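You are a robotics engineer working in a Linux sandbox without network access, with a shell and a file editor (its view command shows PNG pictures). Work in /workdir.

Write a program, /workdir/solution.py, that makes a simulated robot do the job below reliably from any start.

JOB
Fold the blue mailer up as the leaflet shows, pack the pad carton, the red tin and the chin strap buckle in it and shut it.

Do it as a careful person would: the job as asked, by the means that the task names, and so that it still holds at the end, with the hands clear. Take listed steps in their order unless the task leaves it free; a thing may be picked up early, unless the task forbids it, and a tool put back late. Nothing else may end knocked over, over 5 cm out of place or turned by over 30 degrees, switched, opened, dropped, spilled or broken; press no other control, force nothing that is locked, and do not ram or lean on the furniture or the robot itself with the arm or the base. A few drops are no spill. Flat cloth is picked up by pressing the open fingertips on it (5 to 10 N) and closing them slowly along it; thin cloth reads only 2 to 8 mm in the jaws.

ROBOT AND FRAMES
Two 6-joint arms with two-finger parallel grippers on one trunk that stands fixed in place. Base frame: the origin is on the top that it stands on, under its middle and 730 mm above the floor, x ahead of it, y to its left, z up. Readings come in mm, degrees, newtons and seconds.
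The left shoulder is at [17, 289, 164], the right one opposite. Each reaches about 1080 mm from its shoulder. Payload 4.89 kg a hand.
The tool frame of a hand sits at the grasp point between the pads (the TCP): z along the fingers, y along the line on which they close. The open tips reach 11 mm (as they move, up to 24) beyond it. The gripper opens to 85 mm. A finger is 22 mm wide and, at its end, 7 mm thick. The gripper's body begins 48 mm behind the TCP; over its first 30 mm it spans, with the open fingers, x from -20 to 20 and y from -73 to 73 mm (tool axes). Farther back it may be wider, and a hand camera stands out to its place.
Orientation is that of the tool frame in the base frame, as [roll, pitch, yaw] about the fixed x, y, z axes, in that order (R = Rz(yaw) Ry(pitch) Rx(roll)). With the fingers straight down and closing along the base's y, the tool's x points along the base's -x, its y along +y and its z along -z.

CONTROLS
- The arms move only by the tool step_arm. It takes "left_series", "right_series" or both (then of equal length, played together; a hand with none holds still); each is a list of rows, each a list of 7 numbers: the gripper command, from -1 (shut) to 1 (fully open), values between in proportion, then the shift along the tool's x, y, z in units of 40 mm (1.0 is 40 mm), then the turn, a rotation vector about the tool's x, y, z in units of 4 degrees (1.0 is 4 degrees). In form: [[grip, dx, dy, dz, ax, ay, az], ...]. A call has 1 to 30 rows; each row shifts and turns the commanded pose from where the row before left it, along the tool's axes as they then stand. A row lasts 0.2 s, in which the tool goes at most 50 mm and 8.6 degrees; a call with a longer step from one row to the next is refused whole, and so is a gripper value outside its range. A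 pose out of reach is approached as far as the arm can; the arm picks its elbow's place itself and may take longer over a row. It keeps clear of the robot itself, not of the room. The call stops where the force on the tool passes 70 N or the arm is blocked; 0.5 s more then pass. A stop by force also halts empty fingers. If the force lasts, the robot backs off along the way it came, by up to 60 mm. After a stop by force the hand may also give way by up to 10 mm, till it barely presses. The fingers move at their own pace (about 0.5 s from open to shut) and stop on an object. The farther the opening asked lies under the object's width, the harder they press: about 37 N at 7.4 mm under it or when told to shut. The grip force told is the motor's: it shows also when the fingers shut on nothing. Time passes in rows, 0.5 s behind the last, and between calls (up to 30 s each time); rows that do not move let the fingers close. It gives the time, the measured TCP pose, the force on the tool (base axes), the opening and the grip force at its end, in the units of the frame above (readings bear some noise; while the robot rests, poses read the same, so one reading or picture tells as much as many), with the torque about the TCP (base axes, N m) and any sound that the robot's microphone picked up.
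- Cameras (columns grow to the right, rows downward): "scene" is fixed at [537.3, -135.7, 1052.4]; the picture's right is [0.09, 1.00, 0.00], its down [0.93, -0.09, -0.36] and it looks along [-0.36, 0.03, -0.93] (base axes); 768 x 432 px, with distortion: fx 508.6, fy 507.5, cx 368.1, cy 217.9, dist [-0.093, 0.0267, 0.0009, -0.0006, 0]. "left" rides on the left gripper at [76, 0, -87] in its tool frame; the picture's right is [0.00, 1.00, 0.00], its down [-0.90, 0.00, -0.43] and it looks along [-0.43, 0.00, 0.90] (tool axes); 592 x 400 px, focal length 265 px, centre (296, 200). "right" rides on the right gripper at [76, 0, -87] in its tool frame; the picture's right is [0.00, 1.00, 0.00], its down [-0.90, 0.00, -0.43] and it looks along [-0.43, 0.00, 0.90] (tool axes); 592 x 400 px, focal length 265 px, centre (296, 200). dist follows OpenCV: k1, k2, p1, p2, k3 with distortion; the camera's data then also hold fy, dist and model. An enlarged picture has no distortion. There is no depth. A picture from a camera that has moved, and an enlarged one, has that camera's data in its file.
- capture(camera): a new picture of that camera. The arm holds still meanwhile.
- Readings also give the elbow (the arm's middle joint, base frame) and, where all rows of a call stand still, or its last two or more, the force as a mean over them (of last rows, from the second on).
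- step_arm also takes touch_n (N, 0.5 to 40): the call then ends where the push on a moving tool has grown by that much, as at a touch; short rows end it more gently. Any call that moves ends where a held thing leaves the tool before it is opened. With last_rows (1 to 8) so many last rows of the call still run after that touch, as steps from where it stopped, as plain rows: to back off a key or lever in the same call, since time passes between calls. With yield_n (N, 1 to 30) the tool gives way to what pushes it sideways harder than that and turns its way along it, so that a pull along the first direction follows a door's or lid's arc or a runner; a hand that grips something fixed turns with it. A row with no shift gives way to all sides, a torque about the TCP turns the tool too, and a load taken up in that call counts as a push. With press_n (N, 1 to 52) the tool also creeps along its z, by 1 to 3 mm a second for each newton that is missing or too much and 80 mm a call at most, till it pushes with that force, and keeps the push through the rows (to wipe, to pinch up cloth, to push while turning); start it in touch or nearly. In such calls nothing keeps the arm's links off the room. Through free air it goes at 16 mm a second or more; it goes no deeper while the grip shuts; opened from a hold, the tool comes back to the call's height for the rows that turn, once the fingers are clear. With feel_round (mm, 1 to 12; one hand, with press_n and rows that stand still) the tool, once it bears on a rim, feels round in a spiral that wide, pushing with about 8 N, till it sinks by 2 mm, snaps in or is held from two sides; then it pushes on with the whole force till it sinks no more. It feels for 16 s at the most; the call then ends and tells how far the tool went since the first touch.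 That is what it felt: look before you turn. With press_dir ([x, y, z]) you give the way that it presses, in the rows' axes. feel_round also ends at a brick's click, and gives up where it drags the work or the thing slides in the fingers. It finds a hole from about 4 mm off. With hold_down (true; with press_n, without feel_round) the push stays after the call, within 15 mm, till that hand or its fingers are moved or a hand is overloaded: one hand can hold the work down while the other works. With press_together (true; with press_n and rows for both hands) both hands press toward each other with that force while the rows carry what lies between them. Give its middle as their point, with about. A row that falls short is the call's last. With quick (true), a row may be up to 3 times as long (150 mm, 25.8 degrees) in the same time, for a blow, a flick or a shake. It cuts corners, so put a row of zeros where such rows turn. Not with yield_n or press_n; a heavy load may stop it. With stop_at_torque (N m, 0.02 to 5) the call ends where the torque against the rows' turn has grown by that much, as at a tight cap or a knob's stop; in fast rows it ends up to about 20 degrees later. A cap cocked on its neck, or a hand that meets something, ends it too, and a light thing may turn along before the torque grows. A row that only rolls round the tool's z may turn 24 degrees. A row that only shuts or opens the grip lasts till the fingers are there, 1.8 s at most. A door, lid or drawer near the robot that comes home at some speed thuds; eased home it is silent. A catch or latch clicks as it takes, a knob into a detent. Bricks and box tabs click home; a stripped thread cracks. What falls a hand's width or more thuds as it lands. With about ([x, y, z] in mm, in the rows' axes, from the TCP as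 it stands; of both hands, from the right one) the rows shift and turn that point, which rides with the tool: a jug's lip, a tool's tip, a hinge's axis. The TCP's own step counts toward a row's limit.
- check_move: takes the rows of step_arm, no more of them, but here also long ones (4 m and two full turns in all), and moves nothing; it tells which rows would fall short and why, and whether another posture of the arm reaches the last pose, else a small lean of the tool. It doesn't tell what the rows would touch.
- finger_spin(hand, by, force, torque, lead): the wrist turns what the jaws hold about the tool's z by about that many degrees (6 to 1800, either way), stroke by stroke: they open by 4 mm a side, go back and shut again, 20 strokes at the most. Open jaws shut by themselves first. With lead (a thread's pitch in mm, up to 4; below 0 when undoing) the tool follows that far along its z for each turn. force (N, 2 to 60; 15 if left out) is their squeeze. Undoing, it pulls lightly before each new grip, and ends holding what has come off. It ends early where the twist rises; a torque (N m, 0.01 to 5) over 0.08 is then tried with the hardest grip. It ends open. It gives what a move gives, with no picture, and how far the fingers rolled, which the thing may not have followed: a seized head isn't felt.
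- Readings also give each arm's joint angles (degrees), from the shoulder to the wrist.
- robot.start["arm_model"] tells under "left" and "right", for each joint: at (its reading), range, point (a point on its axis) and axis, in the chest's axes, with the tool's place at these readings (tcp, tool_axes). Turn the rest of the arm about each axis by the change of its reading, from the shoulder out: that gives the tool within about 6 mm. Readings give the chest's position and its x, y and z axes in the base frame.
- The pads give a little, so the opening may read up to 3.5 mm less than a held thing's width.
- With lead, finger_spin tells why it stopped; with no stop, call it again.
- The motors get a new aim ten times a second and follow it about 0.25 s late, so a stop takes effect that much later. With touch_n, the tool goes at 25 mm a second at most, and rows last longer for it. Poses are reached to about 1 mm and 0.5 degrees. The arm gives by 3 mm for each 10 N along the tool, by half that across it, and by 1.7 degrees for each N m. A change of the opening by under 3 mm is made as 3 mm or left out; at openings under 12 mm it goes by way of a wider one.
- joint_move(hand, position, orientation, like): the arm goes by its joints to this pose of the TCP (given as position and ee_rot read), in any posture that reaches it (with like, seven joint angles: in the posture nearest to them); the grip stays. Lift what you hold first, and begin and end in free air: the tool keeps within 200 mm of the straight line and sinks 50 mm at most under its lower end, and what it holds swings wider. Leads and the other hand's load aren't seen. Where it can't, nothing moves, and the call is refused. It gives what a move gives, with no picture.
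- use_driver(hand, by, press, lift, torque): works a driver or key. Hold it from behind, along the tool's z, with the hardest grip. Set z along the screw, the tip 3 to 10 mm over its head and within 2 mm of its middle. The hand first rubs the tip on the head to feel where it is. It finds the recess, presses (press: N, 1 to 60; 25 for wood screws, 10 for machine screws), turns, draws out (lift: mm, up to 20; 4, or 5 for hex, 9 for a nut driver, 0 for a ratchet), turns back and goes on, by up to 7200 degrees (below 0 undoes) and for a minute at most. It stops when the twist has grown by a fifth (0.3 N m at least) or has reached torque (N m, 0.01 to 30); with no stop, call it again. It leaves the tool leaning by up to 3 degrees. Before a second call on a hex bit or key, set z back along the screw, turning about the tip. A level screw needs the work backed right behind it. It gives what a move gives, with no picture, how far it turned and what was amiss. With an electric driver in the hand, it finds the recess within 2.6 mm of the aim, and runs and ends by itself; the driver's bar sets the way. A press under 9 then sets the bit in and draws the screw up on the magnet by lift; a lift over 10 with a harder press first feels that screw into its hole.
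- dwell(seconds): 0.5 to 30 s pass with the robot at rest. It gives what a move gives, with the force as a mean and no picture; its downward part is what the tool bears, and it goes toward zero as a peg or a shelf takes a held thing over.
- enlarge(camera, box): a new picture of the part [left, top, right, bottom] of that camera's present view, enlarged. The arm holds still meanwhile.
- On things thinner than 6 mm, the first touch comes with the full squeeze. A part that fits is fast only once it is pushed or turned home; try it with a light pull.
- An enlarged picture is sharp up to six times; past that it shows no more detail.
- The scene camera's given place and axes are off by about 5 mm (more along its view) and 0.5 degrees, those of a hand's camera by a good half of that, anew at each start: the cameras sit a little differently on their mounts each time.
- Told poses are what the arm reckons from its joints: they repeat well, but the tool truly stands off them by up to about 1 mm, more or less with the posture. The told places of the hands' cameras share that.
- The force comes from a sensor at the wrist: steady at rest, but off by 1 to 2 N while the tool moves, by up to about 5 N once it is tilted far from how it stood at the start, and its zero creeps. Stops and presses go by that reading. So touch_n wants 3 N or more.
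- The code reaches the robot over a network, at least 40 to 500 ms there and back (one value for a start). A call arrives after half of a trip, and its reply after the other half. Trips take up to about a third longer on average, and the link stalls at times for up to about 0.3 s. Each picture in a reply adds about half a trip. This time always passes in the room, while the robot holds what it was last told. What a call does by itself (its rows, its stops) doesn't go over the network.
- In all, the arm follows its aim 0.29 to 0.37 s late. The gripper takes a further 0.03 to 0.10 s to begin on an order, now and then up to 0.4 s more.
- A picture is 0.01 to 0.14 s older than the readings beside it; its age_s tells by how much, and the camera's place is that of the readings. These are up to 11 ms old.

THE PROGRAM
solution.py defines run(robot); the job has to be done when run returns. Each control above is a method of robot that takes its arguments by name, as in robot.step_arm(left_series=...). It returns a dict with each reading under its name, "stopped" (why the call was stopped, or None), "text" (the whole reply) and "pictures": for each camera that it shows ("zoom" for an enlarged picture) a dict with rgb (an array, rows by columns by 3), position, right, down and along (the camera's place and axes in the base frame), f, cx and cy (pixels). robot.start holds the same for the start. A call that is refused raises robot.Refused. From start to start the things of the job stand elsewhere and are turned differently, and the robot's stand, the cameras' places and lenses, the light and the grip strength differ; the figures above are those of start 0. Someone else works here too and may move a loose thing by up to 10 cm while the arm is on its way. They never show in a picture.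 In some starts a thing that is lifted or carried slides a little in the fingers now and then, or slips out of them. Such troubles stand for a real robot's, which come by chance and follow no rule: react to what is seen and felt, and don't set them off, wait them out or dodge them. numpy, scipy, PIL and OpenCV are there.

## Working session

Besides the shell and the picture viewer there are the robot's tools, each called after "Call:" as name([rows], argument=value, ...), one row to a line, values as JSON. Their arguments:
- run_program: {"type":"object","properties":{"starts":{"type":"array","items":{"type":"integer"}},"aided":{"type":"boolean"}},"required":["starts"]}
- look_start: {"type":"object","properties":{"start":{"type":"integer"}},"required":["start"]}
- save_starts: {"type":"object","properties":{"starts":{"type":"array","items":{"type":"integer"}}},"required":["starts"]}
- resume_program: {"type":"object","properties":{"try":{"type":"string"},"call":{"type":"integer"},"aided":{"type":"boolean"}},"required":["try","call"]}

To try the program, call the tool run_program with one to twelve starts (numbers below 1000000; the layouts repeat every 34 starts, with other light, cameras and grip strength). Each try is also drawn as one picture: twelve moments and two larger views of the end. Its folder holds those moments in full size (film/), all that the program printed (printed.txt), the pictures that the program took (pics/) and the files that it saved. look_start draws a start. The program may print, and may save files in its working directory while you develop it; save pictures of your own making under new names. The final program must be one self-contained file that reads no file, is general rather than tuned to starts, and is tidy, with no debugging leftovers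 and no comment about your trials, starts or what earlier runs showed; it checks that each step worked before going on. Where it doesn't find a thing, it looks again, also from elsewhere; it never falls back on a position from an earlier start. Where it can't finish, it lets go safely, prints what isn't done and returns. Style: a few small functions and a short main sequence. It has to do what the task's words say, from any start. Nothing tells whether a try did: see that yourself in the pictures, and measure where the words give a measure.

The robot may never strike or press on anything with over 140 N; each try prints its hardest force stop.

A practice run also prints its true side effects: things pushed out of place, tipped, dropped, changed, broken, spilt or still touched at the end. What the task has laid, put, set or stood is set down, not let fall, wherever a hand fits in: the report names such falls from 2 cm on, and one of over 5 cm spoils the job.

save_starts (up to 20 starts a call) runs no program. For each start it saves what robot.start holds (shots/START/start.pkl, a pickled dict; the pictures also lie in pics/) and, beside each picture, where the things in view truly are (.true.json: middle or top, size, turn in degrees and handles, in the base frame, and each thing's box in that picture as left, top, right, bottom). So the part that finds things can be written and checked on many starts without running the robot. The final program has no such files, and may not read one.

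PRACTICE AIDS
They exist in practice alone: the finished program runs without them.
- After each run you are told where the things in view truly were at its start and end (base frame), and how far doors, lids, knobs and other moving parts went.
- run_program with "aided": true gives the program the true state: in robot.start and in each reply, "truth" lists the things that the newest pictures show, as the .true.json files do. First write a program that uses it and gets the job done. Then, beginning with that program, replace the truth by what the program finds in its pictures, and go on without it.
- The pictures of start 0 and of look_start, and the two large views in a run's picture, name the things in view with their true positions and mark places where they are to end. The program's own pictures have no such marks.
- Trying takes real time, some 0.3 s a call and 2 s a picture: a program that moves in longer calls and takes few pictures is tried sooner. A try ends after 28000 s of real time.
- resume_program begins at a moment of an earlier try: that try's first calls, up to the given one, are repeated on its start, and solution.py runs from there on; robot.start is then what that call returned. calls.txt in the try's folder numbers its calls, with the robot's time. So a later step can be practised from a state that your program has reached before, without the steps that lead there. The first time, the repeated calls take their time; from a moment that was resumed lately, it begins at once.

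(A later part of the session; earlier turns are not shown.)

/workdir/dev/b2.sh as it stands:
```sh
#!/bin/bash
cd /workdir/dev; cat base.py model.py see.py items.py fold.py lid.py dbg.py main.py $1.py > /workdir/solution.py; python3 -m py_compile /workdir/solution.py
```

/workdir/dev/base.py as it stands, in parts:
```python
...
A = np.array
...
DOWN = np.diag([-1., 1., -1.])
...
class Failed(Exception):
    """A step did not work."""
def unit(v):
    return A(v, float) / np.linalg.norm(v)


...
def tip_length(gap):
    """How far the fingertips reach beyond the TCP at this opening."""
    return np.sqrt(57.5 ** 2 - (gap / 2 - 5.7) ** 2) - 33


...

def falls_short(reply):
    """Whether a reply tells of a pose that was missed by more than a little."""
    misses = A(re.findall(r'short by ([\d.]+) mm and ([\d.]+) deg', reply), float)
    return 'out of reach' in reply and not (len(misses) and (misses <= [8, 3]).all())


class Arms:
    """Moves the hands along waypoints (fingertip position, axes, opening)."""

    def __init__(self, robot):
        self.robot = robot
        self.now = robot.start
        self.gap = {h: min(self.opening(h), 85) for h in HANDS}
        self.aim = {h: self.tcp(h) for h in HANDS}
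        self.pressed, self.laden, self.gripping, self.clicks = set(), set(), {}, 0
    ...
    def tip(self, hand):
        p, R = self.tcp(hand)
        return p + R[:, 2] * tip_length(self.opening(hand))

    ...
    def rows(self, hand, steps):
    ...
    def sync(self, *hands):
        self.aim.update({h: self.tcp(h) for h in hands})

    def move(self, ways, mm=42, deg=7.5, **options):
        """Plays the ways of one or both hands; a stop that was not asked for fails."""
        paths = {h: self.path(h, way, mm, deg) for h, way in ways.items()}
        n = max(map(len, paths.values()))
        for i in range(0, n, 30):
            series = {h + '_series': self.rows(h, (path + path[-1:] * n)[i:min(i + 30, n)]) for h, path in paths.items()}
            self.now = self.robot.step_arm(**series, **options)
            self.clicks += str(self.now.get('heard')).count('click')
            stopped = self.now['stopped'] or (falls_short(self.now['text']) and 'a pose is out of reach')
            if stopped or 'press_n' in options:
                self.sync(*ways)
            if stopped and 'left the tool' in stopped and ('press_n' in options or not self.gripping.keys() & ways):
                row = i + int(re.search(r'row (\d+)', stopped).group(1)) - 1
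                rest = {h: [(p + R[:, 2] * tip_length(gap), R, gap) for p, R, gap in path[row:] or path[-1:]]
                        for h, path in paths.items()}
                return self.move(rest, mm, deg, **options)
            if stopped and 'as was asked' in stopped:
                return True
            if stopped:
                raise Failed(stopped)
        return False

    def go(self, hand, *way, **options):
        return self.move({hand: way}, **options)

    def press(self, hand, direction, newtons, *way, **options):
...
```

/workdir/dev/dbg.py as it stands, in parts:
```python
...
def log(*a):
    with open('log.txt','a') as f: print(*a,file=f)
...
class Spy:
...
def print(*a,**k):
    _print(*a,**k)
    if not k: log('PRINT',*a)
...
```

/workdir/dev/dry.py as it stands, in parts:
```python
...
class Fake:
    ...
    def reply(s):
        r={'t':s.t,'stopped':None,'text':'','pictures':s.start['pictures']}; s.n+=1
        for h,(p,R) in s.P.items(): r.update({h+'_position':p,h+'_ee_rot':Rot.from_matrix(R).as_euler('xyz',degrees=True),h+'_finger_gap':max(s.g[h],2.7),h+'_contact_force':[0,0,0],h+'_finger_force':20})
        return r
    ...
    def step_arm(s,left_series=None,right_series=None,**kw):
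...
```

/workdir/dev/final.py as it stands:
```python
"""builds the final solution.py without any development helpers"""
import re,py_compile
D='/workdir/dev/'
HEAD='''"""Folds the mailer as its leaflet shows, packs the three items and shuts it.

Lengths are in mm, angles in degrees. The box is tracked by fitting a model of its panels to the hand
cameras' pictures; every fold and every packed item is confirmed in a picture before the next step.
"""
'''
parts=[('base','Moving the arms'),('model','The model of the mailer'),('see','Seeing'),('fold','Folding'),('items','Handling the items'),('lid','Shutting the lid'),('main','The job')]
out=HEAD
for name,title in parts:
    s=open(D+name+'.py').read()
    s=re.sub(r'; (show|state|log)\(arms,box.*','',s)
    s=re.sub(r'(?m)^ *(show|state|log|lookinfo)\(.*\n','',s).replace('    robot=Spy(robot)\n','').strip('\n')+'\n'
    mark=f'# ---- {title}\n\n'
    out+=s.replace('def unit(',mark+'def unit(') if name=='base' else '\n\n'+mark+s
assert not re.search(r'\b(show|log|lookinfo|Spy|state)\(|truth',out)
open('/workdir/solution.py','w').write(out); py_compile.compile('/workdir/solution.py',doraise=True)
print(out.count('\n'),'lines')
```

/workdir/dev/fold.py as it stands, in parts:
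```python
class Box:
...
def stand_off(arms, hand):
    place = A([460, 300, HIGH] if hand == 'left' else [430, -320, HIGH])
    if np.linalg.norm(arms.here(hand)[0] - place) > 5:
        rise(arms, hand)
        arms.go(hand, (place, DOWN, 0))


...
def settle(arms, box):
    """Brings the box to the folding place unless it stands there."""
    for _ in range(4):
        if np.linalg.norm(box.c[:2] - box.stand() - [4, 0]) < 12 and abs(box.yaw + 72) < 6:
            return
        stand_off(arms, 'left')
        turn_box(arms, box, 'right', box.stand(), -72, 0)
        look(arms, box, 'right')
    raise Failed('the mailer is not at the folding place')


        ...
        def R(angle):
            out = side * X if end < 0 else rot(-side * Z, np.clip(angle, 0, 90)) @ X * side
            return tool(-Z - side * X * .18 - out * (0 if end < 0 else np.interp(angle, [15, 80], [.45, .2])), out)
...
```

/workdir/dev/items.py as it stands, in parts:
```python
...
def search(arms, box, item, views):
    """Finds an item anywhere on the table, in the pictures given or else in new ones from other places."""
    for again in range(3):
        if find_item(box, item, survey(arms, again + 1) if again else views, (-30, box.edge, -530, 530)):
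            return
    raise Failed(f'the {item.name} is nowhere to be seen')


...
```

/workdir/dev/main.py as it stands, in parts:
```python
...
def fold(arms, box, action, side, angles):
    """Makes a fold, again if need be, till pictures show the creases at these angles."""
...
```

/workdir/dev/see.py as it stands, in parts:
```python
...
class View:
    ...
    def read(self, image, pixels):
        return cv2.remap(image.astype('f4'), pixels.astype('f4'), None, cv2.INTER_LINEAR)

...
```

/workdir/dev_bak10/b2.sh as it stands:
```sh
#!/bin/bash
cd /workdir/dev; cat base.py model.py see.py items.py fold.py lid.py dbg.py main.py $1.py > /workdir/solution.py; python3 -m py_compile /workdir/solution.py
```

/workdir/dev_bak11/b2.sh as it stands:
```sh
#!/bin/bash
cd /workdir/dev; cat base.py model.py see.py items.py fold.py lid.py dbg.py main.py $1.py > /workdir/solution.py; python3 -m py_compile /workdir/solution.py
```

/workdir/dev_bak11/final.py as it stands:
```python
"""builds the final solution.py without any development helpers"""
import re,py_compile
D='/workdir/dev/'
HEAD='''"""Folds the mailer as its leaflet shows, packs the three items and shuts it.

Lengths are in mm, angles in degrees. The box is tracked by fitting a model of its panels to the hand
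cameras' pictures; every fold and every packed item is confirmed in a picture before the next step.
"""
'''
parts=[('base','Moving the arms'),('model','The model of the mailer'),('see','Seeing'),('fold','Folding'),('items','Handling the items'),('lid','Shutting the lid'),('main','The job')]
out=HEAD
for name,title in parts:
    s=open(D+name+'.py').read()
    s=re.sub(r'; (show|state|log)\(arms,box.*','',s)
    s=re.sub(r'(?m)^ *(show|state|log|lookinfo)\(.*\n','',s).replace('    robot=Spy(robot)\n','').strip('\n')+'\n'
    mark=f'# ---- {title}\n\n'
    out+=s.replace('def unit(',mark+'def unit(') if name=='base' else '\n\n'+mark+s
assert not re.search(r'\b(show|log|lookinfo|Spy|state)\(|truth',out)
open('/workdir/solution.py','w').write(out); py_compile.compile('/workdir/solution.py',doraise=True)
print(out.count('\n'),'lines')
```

```bash
cd /workdir && python3 - <<'EOF'
p='dev/base.py'; s=open(p).read()
old=s[s.index('def falls_short(reply):'):s.index('class Arms:')]
new='''def shortfall(reply):
    """The line of a reply that tells of a pose out of reach, if there is one."""
    return next((line for line in reply.splitlines() if 'out of reach' in line), None)


def near_miss(stop):
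    """Whether a call ended only because a pose was missed by a little."""
    misses = A(re.findall(r'short by ([\\d.]+) mm and ([\\d.]+) deg', stop), float)
    return len(misses) > 0 and (misses <= [8, 3]).all()


'''
s=s.replace(old,new)
old=s[s.index('    def move(self, ways'):s.index('    def go(self, hand')]
new='''    def move(self, ways, mm=42, deg=7.5, **options):
        """Plays the ways of one or both hands and tells whether a touch ended them. Goes on after a harmless stop."""
        paths = {h: self.path(h, way, mm, deg) for h, way in ways.items()}
        n = max(map(len, paths.values()))
        for i in range(0, n, 30):
            series = {h + '_series': self.rows(h, (path + path[-1:] * n)[i:min(i + 30, n)]) for h, path in paths.items()}
            self.now = self.robot.step_arm(**series, **options)
            self.clicks += str(self.now.get('heard')).count('click')
            stop = self.now['stopped'] or shortfall(self.now['text'])
            if stop or 'press_n' in options:
                self.sync(*ways)
            if not stop:
                continue
            if 'as was asked' in stop:
                return True
            unloaded = 'left the tool' in stop and ('press_n' in options or not self.gripping.keys() & ways)
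            if not (unloaded or near_miss(stop)):
                raise Failed(stop)
            done = i + int(re.search(r'row (\\d+)', stop).group(1)) - unloaded
            rest = {h: [(p + R[:, 2] * tip_length(gap), R, gap) for p, R, gap in path[done:] or path[-1:]]
                    for h, path in paths.items()}
            return done < n and self.move(rest, mm, deg, **options)
        return False

'''
s=s.replace(old,new)
open(p,'w').write(s)
p='dev/fold.py'; s=open(p).read()
s=s.replace("- [4, 0]) < 12 and abs(box.yaw + 72) < 6:","- [4, 0]) < 12 and abs(box.yaw + 72) < 4:")
open(p,'w').write(s)
EOF
diff dev_bak11/base.py dev/base.py; diff dev_bak11/fold.py dev/fold.py; grep -h "left the tool" runs/*/log.txt | cut -c1-200 | sort | uniq | head -5; grep -h "STOP" runs/0[5-8]*/log.txt | sed 's/STOP [0-9]*//; s/row [0-9]*/row R/' | cut -c1-130 | sort | uniq -c | sort -rn | head -20
```

```text
83,86c83,91
< def falls_short(reply):
<     """Whether a reply tells of a pose that was missed by more than a little."""
<     misses = A(re.findall(r'short by ([\d.]+) mm and ([\d.]+) deg', reply), float)
<     return 'out of reach' in reply and not (len(misses) and (misses <= [8, 3]).all())
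---
> def shortfall(reply):
>     """The line of a reply that tells of a pose out of reach, if there is one."""
>     return next((line for line in reply.splitlines() if 'out of reach' in line), None)
> 
> 
> def near_miss(stop):
>     """Whether a call ended only because a pose was missed by a little."""
>     misses = A(re.findall(r'short by ([\d.]+) mm and ([\d.]+) deg', stop), float)
>     return len(misses) > 0 and (misses <= [8, 3]).all()
147c152
<         """Plays the ways of one or both hands; a stop that was not asked for fails."""
---
>         """Plays the ways of one or both hands and tells whether a touch ended them. Goes on after a harmless stop."""
154,155c159,160
<             stopped = self.now['stopped'] or (falls_short(self.now['text']) and 'a pose is out of reach')
<             if stopped or 'press_n' in options:
---
>             stop = self.now['stopped'] or shortfall(self.now['text'])
>             if stop or 'press_n' in options:
157,162c162,164
<             if stopped and 'left the tool' in stopped and ('press_n' in options or not self.gripping.keys() & ways):
<                 row = i + int(re.search(r'row (\d+)', stopped).group(1)) - 1
<                 rest = {h: [(p + R[:, 2] * tip_length(gap), R, gap) for p, R, gap in path[row:] or path[-1:]]
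<                         for h, path in paths.items()}
<                 return self.move(rest, mm, deg, **options)
<             if stopped and 'as was asked' in stopped:
---
>             if not stop:
>                 continue
>             if 'as was asked' in stop:
164,165c166,172
<             if stopped:
<                 raise Failed(stopped)
---
>             unloaded = 'left the tool' in stop and ('press_n' in options or not self.gripping.keys() & ways)
>             if not (unloaded or near_miss(stop)):
>                 raise Failed(stop)
>             done = i + int(re.search(r'row (\d+)', stop).group(1)) - unloaded
>             rest = {h: [(p + R[:, 2] * tip_length(gap), R, gap) for p, R, gap in path[done:] or path[-1:]]
>                     for h, path in paths.items()}
>             return done < n and self.move(rest, mm, deg, **options)
176c176
<         if np.linalg.norm(box.c[:2] - box.stand() - [4, 0]) < 12 and abs(box.yaw + 72) < 6:
---
>         if np.linalg.norm(box.c[:2] - box.stand() - [4, 0]) < 12 and abs(box.yaw + 72) < 4:
  STOP 11 stopped in row 2 (left hand): the held thing left the tool; the commanded pose is now the measured one
  STOP 11 stopped in row 2 (right hand): the held thing left the tool; the commanded pose is now the measured one
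  STOP 126 stopped in row 2 (left hand): the held thing left the tool; the commanded pose is now the measured one
  STOP 163 stopped in row 10 (right hand): the held thing left the tool; the commanded pose is now the measured one
  STOP 163 stopped in row 6 (right hand): the held thing left the tool; the commanded pose is now the measured one
     50    stopped in row R (right hand): the held thing left the tool; the commanded pose is now the measured one
     28    stopped in row R (left hand): the held thing left the tool; the commanded pose is now the measured one
      6    stopped in row R (right hand): the arm was blocked (upper arm on something outside); the commanded pose is now the measured one
      6    stopped in row R (left hand): the arm was blocked; the commanded pose is now the measured one
      6    stopped in row R (left hand): the arm was blocked (forearm on something outside); the commanded pose is now the measured one
      3    stopped in row R (left hand): the force on the tool passed its limit at 70 N (the readings are from after the stop); the comman
      2    stopped in row R (right hand): the force on the tool passed its limit at 70 N (the readings are from after the stop); the comma
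      2    stopped in row R (left hand): the arm was blocked (upper arm on something outside); the commanded pose is now the measured one
      1    stopped in row R (left hand): the force on the tool passed its limit at 90 N (the readings are from after the stop); the comman
      1    stopped in row R (left hand): the force on the tool passed its limit at 80 N (the readings are from after the stop); the comman
```

```bash
cd /workdir && sed -i 's/return done < n and self.move(rest, mm, deg, \*\*options)/return done < n and self.move(rest, **options)/' dev/base.py && cat > dev/e27.py <<'EOF'

def run(robot):
    robot=Spy(robot); arms=Arms(robot)
    stand_off(arms,'right')
    R=Rotation.from_euler('xyz',[-179.4,32.1,116.4],degrees=True).as_matrix()
    base=A([326.,50,37])
    arms.go('left',(base+[60,0,100],DOWN,0),(base+[0,0,0],R,0))
    way=unit([-.6,.8,0]); side=np.cross(Z,way)
    for depth,mm,back in ((56,15,1),(57,5,1),(57,15,0),(64,4,1),(70,15,1)):
        arms.sync('left'); arms.go('left',(base,R,0)); n=robot.n
        try:
            r=arms.go('left',(base+way*depth,R,0),*[(base+way*depth+side*20,R,0),(base,R,0)]*back,mm=mm)
        except Failed as e: r=e
        log(depth,mm,back,'calls',robot.n-n,r,(arms.tip('left')-base).round(1))
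EOF
dev/b2.sh e27
```

```text
(no output)
```

Call:
run_program(starts=[0], aided=true)

```text
start 0: the program ran to its end; ended at 28 s after 17 calls; force stops 0; side effects: none; picture: runs/090_start0/film.png
truly, at the start (base frame, mm): blue mailer middle [175.0, -87.0, 2.0], turned 60.0 degrees; pad carton middle [214.0, -429.0, 9.0], turned 128.0 degrees; blue mailer inside top [171.0, -85.0, 3.0], turned 60.0 degrees; red tin middle [255.0, 253.0, 9.0], turned 139.0 degrees; chin strap buckle middle [161.0, 295.0, 8.0], turned -29.0 degrees; vice screw bar middle [380.0, 428.0, 216.0], turned to -0.0 degrees (shut 0.0, open 200.0); blue mailer right inner wall middle [272.0, 81.0, 2.0], turned to 0.0 degrees (shut 90.0, open 0.0); blue mailer right front ear middle [307.0, -31.0, 2.0], turned to -0.0 degrees (shut 90.0, open 0.0); blue mailer right wall top middle [255.0, 51.0, 2.0], turned to 0.0 degrees (shut 90.0, open 0.0); vice jaw middle [380.0, 502.0, 240.0], slid to -0.0 (shut 0.0, open 80.0); blue mailer right outer wall middle [237.0, 21.0, 2.0], turned to -0.0 degrees (shut 90.0, open 0.0)
truly, at the end (base frame, mm): blue mailer middle [175.0, -87.0, 2.0], turned 60.0 degrees; pad carton middle [214.0, -429.0, 9.0], turned 128.0 degrees; blue mailer inside top [171.0, -85.0, 3.0], turned 60.0 degrees; red tin middle [255.0, 253.0, 9.0], turned 139.0 degrees; blue mailer right inner wall middle [272.0, 81.0, 2.0], turned to 0.0 degrees (shut 90.0, open 0.0); blue mailer right wall top middle [255.0, 51.0, 2.0], turned to 0.0 degrees (shut 90.0, open 0.0); blue mailer right outer wall middle [237.0, 21.0, 2.0], turned to -0.0 degrees (shut 90.0, open 0.0); blue mailer right front ear middle [307.0, -31.0, 2.0], turned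 to -0.0 degrees (shut 90.0, open 0.0); blue mailer right back ear middle [157.0, 56.0, 2.0], turned to 0.0 degrees (shut 90.0, open 0.0); blue mailer right lid wing middle [76.0, 91.0, 2.0], turned to 0.0 degrees (shut 90.0, open 0.0); blue mailer front wall middle [251.0, -131.0, 2.0], turned to 0.0 degrees (shut 90.0, open 0.0); blue mailer back wall middle [98.0, -43.0, 2.0], turned to -0.0 degrees (shut 90.0, open 0.0); blue mailer lid middle [24.0, 0.0, 2.0], turned to -0.0 degrees (shut 90.0, open 0.0); blue mailer tuck flap middle [-48.0, 41.0, 2.0], turned to -0.0 degrees (shut 90.0, open 0.0); blue mailer left front ear middle [192.0, -230.0, 2.0], turned to -0.0 degrees (shut 90.0, open 0.0); blue mailer left outer wall middle [112.0, -195.0, 2.0], turned to -0.0 degrees (shut 90.0, open 0.0)
truly, parts that move: vice screw bar turns from 0 (shut) to 200 (open) degrees: -0 at the start, -0 to -0 on the way, -0 at the end; blue mailer right inner wall turns from 90 (shut) to 0 (open) degrees: 0 at the start, 0 to 0 on the way, 0 at the end; blue mailer right front ear turns from 90 (shut) to 0 (open) degrees: -0 at the start, -0 to -0 on the way, -0 at the end; blue mailer right wall top turns from 90 (shut) to 0 (open) degrees: 0 at the start, 0 to 0 on the way, 0 at the end; vice jaw slides from 0 (shut) to 80 (open) mm: -0 at the start, -0 to -0 on the way, -0 at the end; blue mailer right outer wall turns from 90 (shut) to 0 (open) degrees: -0 at the start, -0 to -0 on the way, -0 at the end; blue mailer left front ear turns from 90 (shut) to 0 (open) degrees: -0 at the start, -0 to -0 on the way, -0 at the end; blue mailer front wall turns from 90 (shut) to 0 (open) degrees: 0 at the start, 0 to 0 on the way, 0 at the end
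```

```bash
cd /workdir && cp tmp/final_v4.py solution.py; cat runs/090_start0/log.txt | cut -c1-220
```

```text
  NOTE 4 left hand out of reach, approached as far as the arm can: row 4 (row 4: the arm would meet the robot's body; short by 5.0 mm and 0.0 degrees)
  NOTE 5 left hand out of reach, approached as far as the arm can: row 1 (row 1: the arm would meet the robot's body; short by 11.0 mm and 0.0 degrees)
56 15 1 calls 2 left hand out of reach, approached as far as the arm can: row 1 (row 1: the arm would meet the robot's body; short by 11.0 mm and 0.0 degrees) [-30.3  40.4   0.1]
  NOTE 7 left hand out of reach, approached as far as the arm can: row 12 (row 12: the arm would meet the robot's body; short by 5.0 mm and 0.0 degrees)
  NOTE 8 left hand out of reach, approached as far as the arm can: row 1 (row 1: the arm would meet the robot's body; short by 7.0 mm and 0.0 degrees)
  NOTE 9 left hand out of reach, approached as far as the arm can: row 1 (row 1: the arm would meet the robot's body; short by 11.0 mm and 0.0 degrees)
57 5 1 calls 3 left hand out of reach, approached as far as the arm can: row 1 (row 1: the arm would meet the robot's body; short by 11.0 mm and 0.0 degrees) [-31.2  40.5  -0.1]
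  NOTE 11 left hand out of reach, approached as far as the arm can: row 4 (row 4: the arm would meet the robot's body; short by 8.0 mm and 0.0 degrees)
57 15 0 calls 1 False [-29.5  39.2  -0.2]
  NOTE 13 left hand out of reach, approached as far as the arm can: row 14 (row 14: the arm would meet the robot's body; short by 4.0 mm and 0.0 degrees)
  NOTE 14 left hand out of reach, approached as far as the arm can: row 1 (row 1: the arm would meet the robot's body; short by 10.0 mm and 0.0 degrees)
64 4 1 calls 2 left hand out of reach, approached as far as the arm can: row 1 (row 1: the arm would meet the robot's body; short by 10.0 mm and 0.0 degrees) [-29.2  40.6   0.3]
  NOTE 16 left hand out of reach, approached as far as the arm can: row 4 (row 4: the arm would meet the robot's body; short by 6.0 mm and 0.0 degrees)
  NOTE 17 left hand out of reach, approached as far as the arm can: row 1 (row 1: the arm would meet the robot's body; short by 19.0 mm and 0.0 degrees)
70 15 1 calls 2 left hand out of reach, approached as far as the arm can: row 1 (row 1: the arm would meet the robot's body; short by 19.0 mm and 0.0 degrees) [-30.3  40.5   0.2]
```

```bash
cd /workdir && cat > dev/marg3.py <<'EOF'
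import glob,re,numpy as np
D={}
for f in sorted(glob.glob('/workdir/runs/0[5-8]*/log.txt')):
    k=0;step=None;first=False
    for l in open(f):
        if l.startswith('=='):
            step=l[3:].strip()
            if 'ears' in step: k+=1; step+=str(k)
            first=True
        m=re.search(r'(LOOK).*err \[(\S+) (\S+)\] (\S+) .*M\[(\S+) (\S+) \S+\] (\S+)',l)
        if step and m and first and ('ears' in step or 'rolling' in step):
            first=False
            ex,ey,ea,x,y,a=map(float,m.groups()[1:]); D.setdefault(step,[]).append([x+ex-(323 if x>298 else 273),y+ey+60,a+ea+72])
np.set_printoptions(suppress=True,precision=1,linewidth=200)
for s,d in D.items():
    d=np.array(d); print(s,len(d)); print(np.percentile(d,[0,5,50,95,100],axis=0).T)
    if s.endswith('1'): print(' margin',np.sort(1.2+d@[.078,.07,.25])[:12])
    if s.endswith('2'): print(' margin',np.sort(.6+d@[.096,-.129,-.248])[:12])
EOF
python3 dev/marg3.py
```

```text
turning ears in1 59
[[-6.3 -4.6 -2.   3.2  7.5]
 [-4.  -3.5  0.4  3.1  7.5]
 [-1.8 -1.3 -0.5  0.1  0.9]]
 margin [0.2 0.3 0.4 0.4 0.4 0.4 0.5 0.6 0.6 0.6 0.7 0.7]
turning ears in2 59
[[-3.9 -3.7 -0.9  4.4  7.6]
 [-4.8 -3.9 -1.4  1.9  7.5]
 [-1.5 -1.1 -0.4  0.6  2.9]]
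 margin [-0.1  0.1  0.3  0.3  0.3  0.4  0.4  0.4  0.5  0.5  0.6  0.6]
rolling a side wall in 20
[[-2.4 -2.2  4.3  8.7  9.7]
 [-6.1 -4.8 -2.4  1.1  1.9]
 [-1.5 -1.4 -0.5  0.8  0.9]]
rolling the right wall in 49
[[-3.8 -3.4  0.8  5.7  9.8]
 [-6.4 -3.7  0.5  5.3 17.9]
 [-7.2 -0.9 -0.1  1.2  3.7]]
rolling the left wall in 47
[[-3.2 -2.5  2.2  7.5  9.5]
 [-7.5 -5.4 -2.6  1.1  3.2]
 [-1.9 -1.6 -0.5  0.7  3.5]]
```

```bash
cd /workdir && cat > dev/marg4.py <<'EOF'
import glob,re,numpy as np
D={}
for f in sorted(glob.glob('/workdir/runs/0[67]*/log.txt')):
    step=None;first=False;last=None
    for l in open(f):
        if l.startswith('=='):
            step=l[3:].strip(); first=True
            if last and ('packing' in step or 'ears' in step or 'rolling' in step): D.setdefault('before '+step,[]).append(last)
        m=re.search(r'(LOOK|CHECK).*err \[(\S+) (\S+)\] (\S+) .*M\[(\S+) (\S+) \S+\] (\S+)',l)
        if m:
            ex,ey,ea,x,y,a=map(float,m.groups()[1:]); last=[x+ex-(323 if x>298 else 273),y+ey+60,(a+ea+72+90)%180-90]
            if first and step and 'back wall' in step: D.setdefault('after settle',[]).append(last)
            first=False
np.set_printoptions(suppress=True,precision=1,linewidth=200)
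for s,d in D.items():
    d=np.array(d); t=lambda c,r,a:int(((np.hypot(d[:,0]-c,d[:,1])>=r)|(abs(d[:,2])>=a)).sum())
    print(s,len(d),np.percentile(d,[0,5,50,95,100],axis=0).T.round(1).tolist(),'triggers',t(4,12,6),t(4,12,4),t(3,10,3),t(3,11,3))
EOF
python3 dev/marg4.py
```

```text
after settle 38 [[-50.0, -3.6, -1.6, 1.6, 2.9], [-2.5, -2.1, 1.8, 4.1, 42.5], [-22.2, -0.4, 0.0, 0.6, 0.7]] triggers 1 1 1 1
before turning ears in 72 [[-6.5, -5.1, -2.6, 2.3, 8.3], [-4.8, -3.6, 0.3, 3.6, 7.5], [-1.8, -1.3, -0.6, 0.6, 3.2]] triggers 0 0 1 1
before rolling the right wall in 36 [[-3.2, -3.1, -0.4, 4.2, 8.9], [-3.2, -2.9, -0.4, 2.3, 8.4], [-1.2, -0.9, -0.3, 1.0, 3.2]] triggers 0 0 2 1
before rolling the left wall in 35 [[-4.2, -3.3, 0.2, 4.6, 8.9], [-7.5, -4.7, -1.1, 2.4, 3.7], [-1.5, -1.1, -0.5, 0.7, 3.6]] triggers 0 0 1 1
before packing the pad carton 34 [[-3.5, -1.9, 0.6, 6.6, 8.9], [-7.3, -5.4, -1.6, 2.3, 4.1], [-1.6, -1.4, -0.5, 0.8, 3.8]] triggers 0 0 1 1
before packing the red tin 34 [[-3.2, -2.0, 0.9, 6.9, 11.6], [-8.0, -5.7, -1.1, 2.6, 3.7], [-1.6, -1.4, -0.4, 0.8, 3.9]] triggers 0 0 1 1
before packing the chin strap buckle 34 [[-3.2, -1.7, 0.9, 6.9, 9.7], [-7.1, -5.1, -1.7, 2.5, 3.8], [-1.6, -1.4, -0.4, 0.8, 3.7]] triggers 0 0 1 1
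```

```bash
cd /workdir && sed -i 's/- \[4, 0\]) < 12 and abs(box.yaw + 72) < 4:/- [3, 0]) < 11 and abs(box.yaw + 72) < 3:/' dev/fold.py && python3 dev/final.py && cp solution.py tmp/final_v5.py && diff tmp/final_v4.py solution.py
```

```text
1378 lines
90,93c90,98
< def falls_short(reply):
<     """Whether a reply tells of a pose that was missed by more than a little."""
<     misses = A(re.findall(r'short by ([\d.]+) mm and ([\d.]+) deg', reply), float)
<     return 'out of reach' in reply and not (len(misses) and (misses <= [8, 3]).all())
---
> def shortfall(reply):
>     """The line of a reply that tells of a pose out of reach, if there is one."""
>     return next((line for line in reply.splitlines() if 'out of reach' in line), None)
> 
> 
> def near_miss(stop):
>     """Whether a call ended only because a pose was missed by a little."""
>     misses = A(re.findall(r'short by ([\d.]+) mm and ([\d.]+) deg', stop), float)
>     return len(misses) > 0 and (misses <= [8, 3]).all()
154c159
<         """Plays the ways of one or both hands; a stop that was not asked for fails."""
---
>         """Plays the ways of one or both hands and tells whether a touch ended them. Goes on after a harmless stop."""
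161,162c166,167
<             stopped = self.now['stopped'] or (falls_short(self.now['text']) and 'a pose is out of reach')
<             if stopped or 'press_n' in options:
---
>             stop = self.now['stopped'] or shortfall(self.now['text'])
>             if stop or 'press_n' in options:
164,169c169,171
<             if stopped and 'left the tool' in stopped and ('press_n' in options or not self.gripping.keys() & ways):
<                 row = i + int(re.search(r'row (\d+)', stopped).group(1)) - 1
<                 rest = {h: [(p + R[:, 2] * tip_length(gap), R, gap) for p, R, gap in path[row:] or path[-1:]]
<                         for h, path in paths.items()}
<                 return self.move(rest, mm, deg, **options)
<             if stopped and 'as was asked' in stopped:
---
>             if not stop:
>                 continue
>             if 'as was asked' in stop:
171,172c173,179
<             if stopped:
<                 raise Failed(stopped)
---
>             unloaded = 'left the tool' in stop and ('press_n' in options or not self.gripping.keys() & ways)
>             if not (unloaded or near_miss(stop)):
>                 raise Failed(stop)
>             done = i + int(re.search(r'row (\d+)', stop).group(1)) - unloaded
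>             rest = {h: [(p + R[:, 2] * tip_length(gap), R, gap) for p, R, gap in path[done:] or path[-1:]]
>                     for h, path in paths.items()}
>             return done < n and self.move(rest, **options)
704c711
<         if np.linalg.norm(box.c[:2] - box.stand() - [4, 0]) < 12 and abs(box.yaw + 72) < 6:
---
>         if np.linalg.norm(box.c[:2] - box.stand() - [3, 0]) < 11 and abs(box.yaw + 72) < 3:
```

Call:
run_program(starts=[460,466,468,471,472,476,477,479,481,482,483,488])

```text
start 460: the program ran to its end; ended at 959 s after 412 calls; force stops 0; side effects: none; picture: runs/091_start460/film.png
truly, at the start (base frame, mm): blue mailer middle [242.0, -80.0, 2.0], turned 99.0 degrees; pad carton middle [261.0, -421.0, 9.0], turned -144.0 degrees; blue mailer inside top [238.0, -81.0, 3.0], turned 99.0 degrees; red tin middle [81.0, 88.0, 9.0], turned 111.0 degrees; chin strap buckle middle [117.0, 250.0, 8.0], turned 59.0 degrees; vice screw bar middle [380.0, 428.0, 216.0], turned to -0.0 degrees (shut 0.0, open 200.0); blue mailer right front ear middle [309.0, 47.0, 2.0], turned to -0.0 degrees (shut 90.0, open 0.0); blue mailer front wall middle [328.0, -66.0, 2.0], turned to 0.0 degrees (shut 90.0, open 0.0); blue mailer left front ear middle [346.0, -180.0, 2.0], turned to -0.0 degrees (shut 90.0, open 0.0); blue mailer left inner wall middle [274.0, -272.0, 2.0], turned to 0.0 degrees (shut 90.0, open 0.0)
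truly, at the end (base frame, mm): blue mailer middle [263.0, -54.0, 2.0], turned -76.0 degrees; pad carton middle [276.0, -104.0, 12.0], turned 17.0 degrees; blue mailer inside top [267.0, -53.0, 3.0], turned -76.0 degrees; red tin middle [273.0, 8.0, 12.0], turned -53.0 degrees; chin strap buckle middle [254.0, -45.0, 11.0], turned -165.0 degrees; vice screw bar middle [380.0, 428.0, 216.0], turned to -0.0 degrees (shut 0.0, open 200.0); vice jaw middle [380.0, 503.0, 240.0], slid to -0.0 (shut 0.0, open 80.0); blue mailer right wall top middle [285.0, -142.0, 65.0], turned to 90.4 degrees (shut 90.0, open 0.0); blue mailer right outer wall middle [285.0, -145.0, 33.0], turned to 89.6 degrees (shut 90.0, open 0.0); blue mailer right lid wing middle [283.0, -132.0, 39.0], turned to 92.1 degrees (shut 90.0, open 0.0); blue mailer right inner wall middle [284.0, -138.0, 34.0], turned to 89.0 degrees (shut 90.0, open 0.0); blue mailer right front ear middle [254.0, -149.0, 32.0], turned to 89.5 degrees (shut 90.0, open 0.0); blue mailer lid middle [263.0, -54.0, 62.0], turned to 91.5 degrees (shut 90.0, open 0.0); blue mailer back wall middle [317.0, -40.0, 33.0], turned to 90.9 degrees (shut 90.0, open 0.0); blue mailer left wall top middle [241.0, 34.0, 65.0], turned to 87.3 degrees (shut 90.0, open 0.0); blue mailer tuck flap middle [211.0, -67.0, 32.0], turned to 88.1 degrees (shut 90.0, open 0.0)
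truly, parts that move: vice screw bar turns from 0 (shut) to 200 (open) degrees: -0 at the start, -0 to -0 on the way, -0 at the end; blue mailer right front ear turns from 90 (shut) to 0 (open) degrees: -0 at the start, -23.5 to 144.2 on the way, 89.5 at the end; blue mailer front wall turns from 90 (shut) to 0 (open) degrees: 0 at the start, 0 to 145 on the way, 89.4 at the end; blue mailer left front ear turns from 90 (shut) to 0 (open) degrees: -0 at the start, -23.5 to 144.9 on the way, 89.5 at the end; blue mailer left inner wall turns from 90 (shut) to 0 (open) degrees: 0 at the start, 0 to 108 on the way, 92.1 at the end; vice jaw slides from 0 (shut) to 80 (open) mm: -0 at the start, -0 to -0 on the way, -0 at the end; blue mailer left wall top turns from 90 (shut) to 0 (open) degrees: 0 at the start, -0.6 to 99.5 on the way, 87.3 at the end; blue mailer left outer wall turns from 90 (shut) to 0 (open) degrees: -0 at the start, -0 to 90.4 on the way, 89.6 at the end
The mailer is folded, packed and shut.

start 466: the program ran to its end; ended at 994 s after 408 calls; force stops 0; side effects: none; picture: runs/091_start466/film.png
truly, at the start (base frame, mm): blue mailer middle [262.0, -208.0, 2.0], turned 51.0 degrees; pad carton middle [286.0, -461.0, 9.0], turned 51.0 degrees; blue mailer inside top [259.0, -206.0, 3.0], turned 51.0 degrees; red tin middle [290.0, 193.0, 9.0], turned -86.0 degrees; chin strap buckle middle [234.0, 94.0, 8.0], turned -95.0 degrees; blue mailer right inner wall middle [385.0, -58.0, 2.0], turned to 0.0 degrees (shut 90.0, open 0.0); blue mailer right wall top middle [363.0, -85.0, 2.0], turned to 0.0 degrees (shut 90.0, open 0.0); blue mailer right outer wall middle [341.0, -112.0, 2.0], turned to -0.0 degrees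 (shut 90.0, open 0.0); blue mailer right front ear middle [402.0, -174.0, 2.0], turned to -0.0 degrees (shut 90.0, open 0.0); blue mailer right back ear middle [268.0, -65.0, 2.0], turned to 0.0 degrees (shut 90.0, open 0.0); blue mailer right lid wing middle [193.0, -16.0, 2.0], turned to 0.0 degrees (shut 90.0, open 0.0); blue mailer front wall middle [330.0, -264.0, 2.0], turned to 0.0 degrees (shut 90.0, open 0.0); blue mailer left front ear middle [257.0, -352.0, 2.0], turned to -0.0 degrees (shut 90.0, open 0.0); blue mailer back wall middle [194.0, -153.0, 2.0], turned to -0.0 degrees (shut 90.0, open 0.0)
truly, at the end (base frame, mm): blue mailer middle [311.0, -50.0, 2.0], turned -76.0 degrees; pad carton middle [324.0, -100.0, 12.0], turned -161.0 degrees; blue mailer inside top [315.0, -49.0, 3.0], turned -76.0 degrees; red tin middle [318.0, 10.0, 12.0], turned 122.0 degrees; chin strap buckle middle [301.0, -41.0, 11.0], turned 15.0 degrees; blue mailer right wall top middle [333.0, -138.0, 65.0], turned to 86.6 degrees (shut 90.0, open 0.0); blue mailer right outer wall middle [334.0, -141.0, 33.0], turned to 89.6 degrees (shut 90.0, open 0.0); blue mailer right lid wing middle [332.0, -129.0, 39.0], turned to 91.1 degrees (shut 90.0, open 0.0); blue mailer right inner wall middle [332.0, -134.0, 34.0], turned to 92.7 degrees (shut 90.0, open 0.0); blue mailer right front ear middle [302.0, -146.0, 32.0], turned to 89.5 degrees (shut 90.0, open 0.0); blue mailer lid middle [311.0, -50.0, 62.0], turned to 91.5 degrees (shut 90.0, open 0.0); blue mailer left wall top middle [289.0, 37.0, 65.0], turned to 87.3 degrees (shut 90.0, open 0.0); blue mailer back wall middle [365.0, -37.0, 33.0], turned to 90.9 degrees (shut 90.0, open 0.0); blue mailer tuck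 flap middle [259.0, -64.0, 32.0], turned to 88.1 degrees (shut 90.0, open 0.0); blue mailer front wall middle [256.0, -64.0, 33.0], turned to 89.3 degrees (shut 90.0, open 0.0); blue mailer left outer wall middle [288.0, 40.0, 33.0], turned to 89.6 degrees (shut 90.0, open 0.0)
truly, parts that move: blue mailer right inner wall turns from 90 (shut) to 0 (open) degrees: 0 at the start, 0 to 109.6 on the way, 92.7 at the end; blue mailer right wall top turns from 90 (shut) to 0 (open) degrees: 0 at the start, 0 to 98.8 on the way, 86.6 at the end; blue mailer right outer wall turns from 90 (shut) to 0 (open) degrees: -0 at the start, -0 to 90.4 on the way, 89.6 at the end; blue mailer right front ear turns from 90 (shut) to 0 (open) degrees: -0 at the start, -27.9 to 145.6 on the way, 89.5 at the end; blue mailer right back ear turns from 90 (shut) to 0 (open) degrees: 0 at the start, -46.4 to 144.4 on the way, 89.5 at the end; blue mailer right lid wing turns from 90 (shut) to 0 (open) degrees: 0 at the start, 0 to 156.5 on the way, 91.1 at the end; blue mailer front wall turns from 90 (shut) to 0 (open) degrees: 0 at the start, 0 to 146.9 on the way, 89.3 at the end; blue mailer left front ear turns from 90 (shut) to 0 (open) degrees: -0 at the start, -27.9 to 145.1 on the way, 89.5 at the end
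The mailer is folded, packed and shut.

start 468: the program ran to its end; ended at 1127 s after 452 calls; force stops 0; side effects: none; picture: runs/091_start468/film.png
truly, at the start (base frame, mm): blue mailer middle [228.0, 17.0, 2.0], turned 119.0 degrees; pad carton middle [113.0, -259.0, 9.0], turned -159.0 degrees; blue mailer inside top [225.0, 15.0, 3.0], turned 119.0 degrees; red tin middle [191.0, 293.0, 9.0], turned 167.0 degrees; chin strap buckle middle [306.0, 219.0, 8.0], turned -142.0 degrees; vice screw bar middle [380.0, 528.0, 216.0], turned to -0.0 degrees (shut 0.0, open 200.0); vice jaw middle [380.0, 603.0, 240.0], slid to -0.0 (shut 0.0, open 80.0); blue mailer left front ear middle [359.0, -42.0, 2.0], turned to -0.0 degrees (shut 90.0, open 0.0); sanding block middle [710.0, 728.0, 185.0], turned -6.0 degrees; blue mailer left inner wall middle [322.0, -153.0, 2.0], turned to 0.0 degrees (shut 90.0, open 0.0); blue mailer left wall top middle [305.0, -123.0, 2.0], turned to 0.0 degrees (shut 90.0, open 0.0); blue mailer left outer wall middle [288.0, -92.0, 2.0], turned to -0.0 degrees (shut 90.0, open 0.0); blue mailer front wall middle [305.0, 59.0, 2.0], turned to 0.0 degrees (shut 90.0, open 0.0)
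truly, at the end (base frame, mm): blue mailer middle [260.0, -50.0, 2.0], turned -76.0 degrees; pad carton middle [270.0, -101.0, 12.0], turned 17.0 degrees; blue mailer inside top [264.0, -49.0, 3.0], turned -76.0 degrees; red tin middle [266.0, 9.0, 12.0], turned -24.0 degrees; chin strap buckle middle [250.0, -40.0, 11.0], turned -164.0 degrees; vice screw bar middle [380.0, 528.0, 216.0], turned to -0.0 degrees (shut 0.0, open 200.0); vice jaw middle [380.0, 603.0, 240.0], slid to -0.0 (shut 0.0, open 80.0); blue mailer right wall top middle [282.0, -138.0, 65.0], turned to 88.5 degrees (shut 90.0, open 0.0); blue mailer right outer wall middle [283.0, -141.0, 33.0], turned to 89.6 degrees (shut 90.0, open 0.0); blue mailer right lid wing middle [281.0, -129.0, 39.0], turned to 92.0 degrees (shut 90.0, open 0.0); blue mailer right inner wall middle [281.0, -134.0, 34.0], turned to 90.9 degrees (shut 90.0, open 0.0); blue mailer right front ear middle [251.0, -145.0, 32.0], turned to 89.5 degrees (shut 90.0, open 0.0); blue mailer lid middle [260.0, -50.0, 62.0], turned to 91.5 degrees (shut 90.0, open 0.0); blue mailer back wall middle [314.0, -36.0, 33.0], turned to 90.9 degrees (shut 90.0, open 0.0); blue mailer left wall top middle [238.0, 37.0, 65.0], turned to 88.5 degrees (shut 90.0, open 0.0); blue mailer tuck flap middle [208.0, -64.0, 32.0], turned to 88.1 degrees (shut 90.0, open 0.0)
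truly, parts that move: vice screw bar turns from 0 (shut) to 200 (open) degrees: -0 at the start, -0 to -0 on the way, -0 at the end; vice jaw slides from 0 (shut) to 80 (open) mm: -0 at the start, -0 to -0 on the way, -0 at the end; blue mailer left front ear turns from 90 (shut) to 0 (open) degrees: -0 at the start, -24.5 to 144.6 on the way, 89.5 at the end; blue mailer left inner wall turns from 90 (shut) to 0 (open) degrees: 0 at the start, 0 to 109.7 on the way, 90.8 at the end; blue mailer left wall top turns from 90 (shut) to 0 (open) degrees: 0 at the start, -0.7 to 99.5 on the way, 88.5 at the end; blue mailer left outer wall turns from 90 (shut) to 0 (open) degrees: -0 at the start, -0 to 90.4 on the way, 89.6 at the end; blue mailer front wall turns from 90 (shut) to 0 (open) degrees: 0 at the start, 0 to 145.3 on the way, 89.3 at the end; blue mailer right front ear turns from 90 (shut) to 0 (open) degrees: -0 at the start, -24.5 to 143.9 on the way, 89.5 at the end
The mailer is folded, packed and shut.

start 471: the program ran to its end; ended at 1038 s after 436 calls; force stops 0; side effects: none; picture: runs/091_start471/film.png
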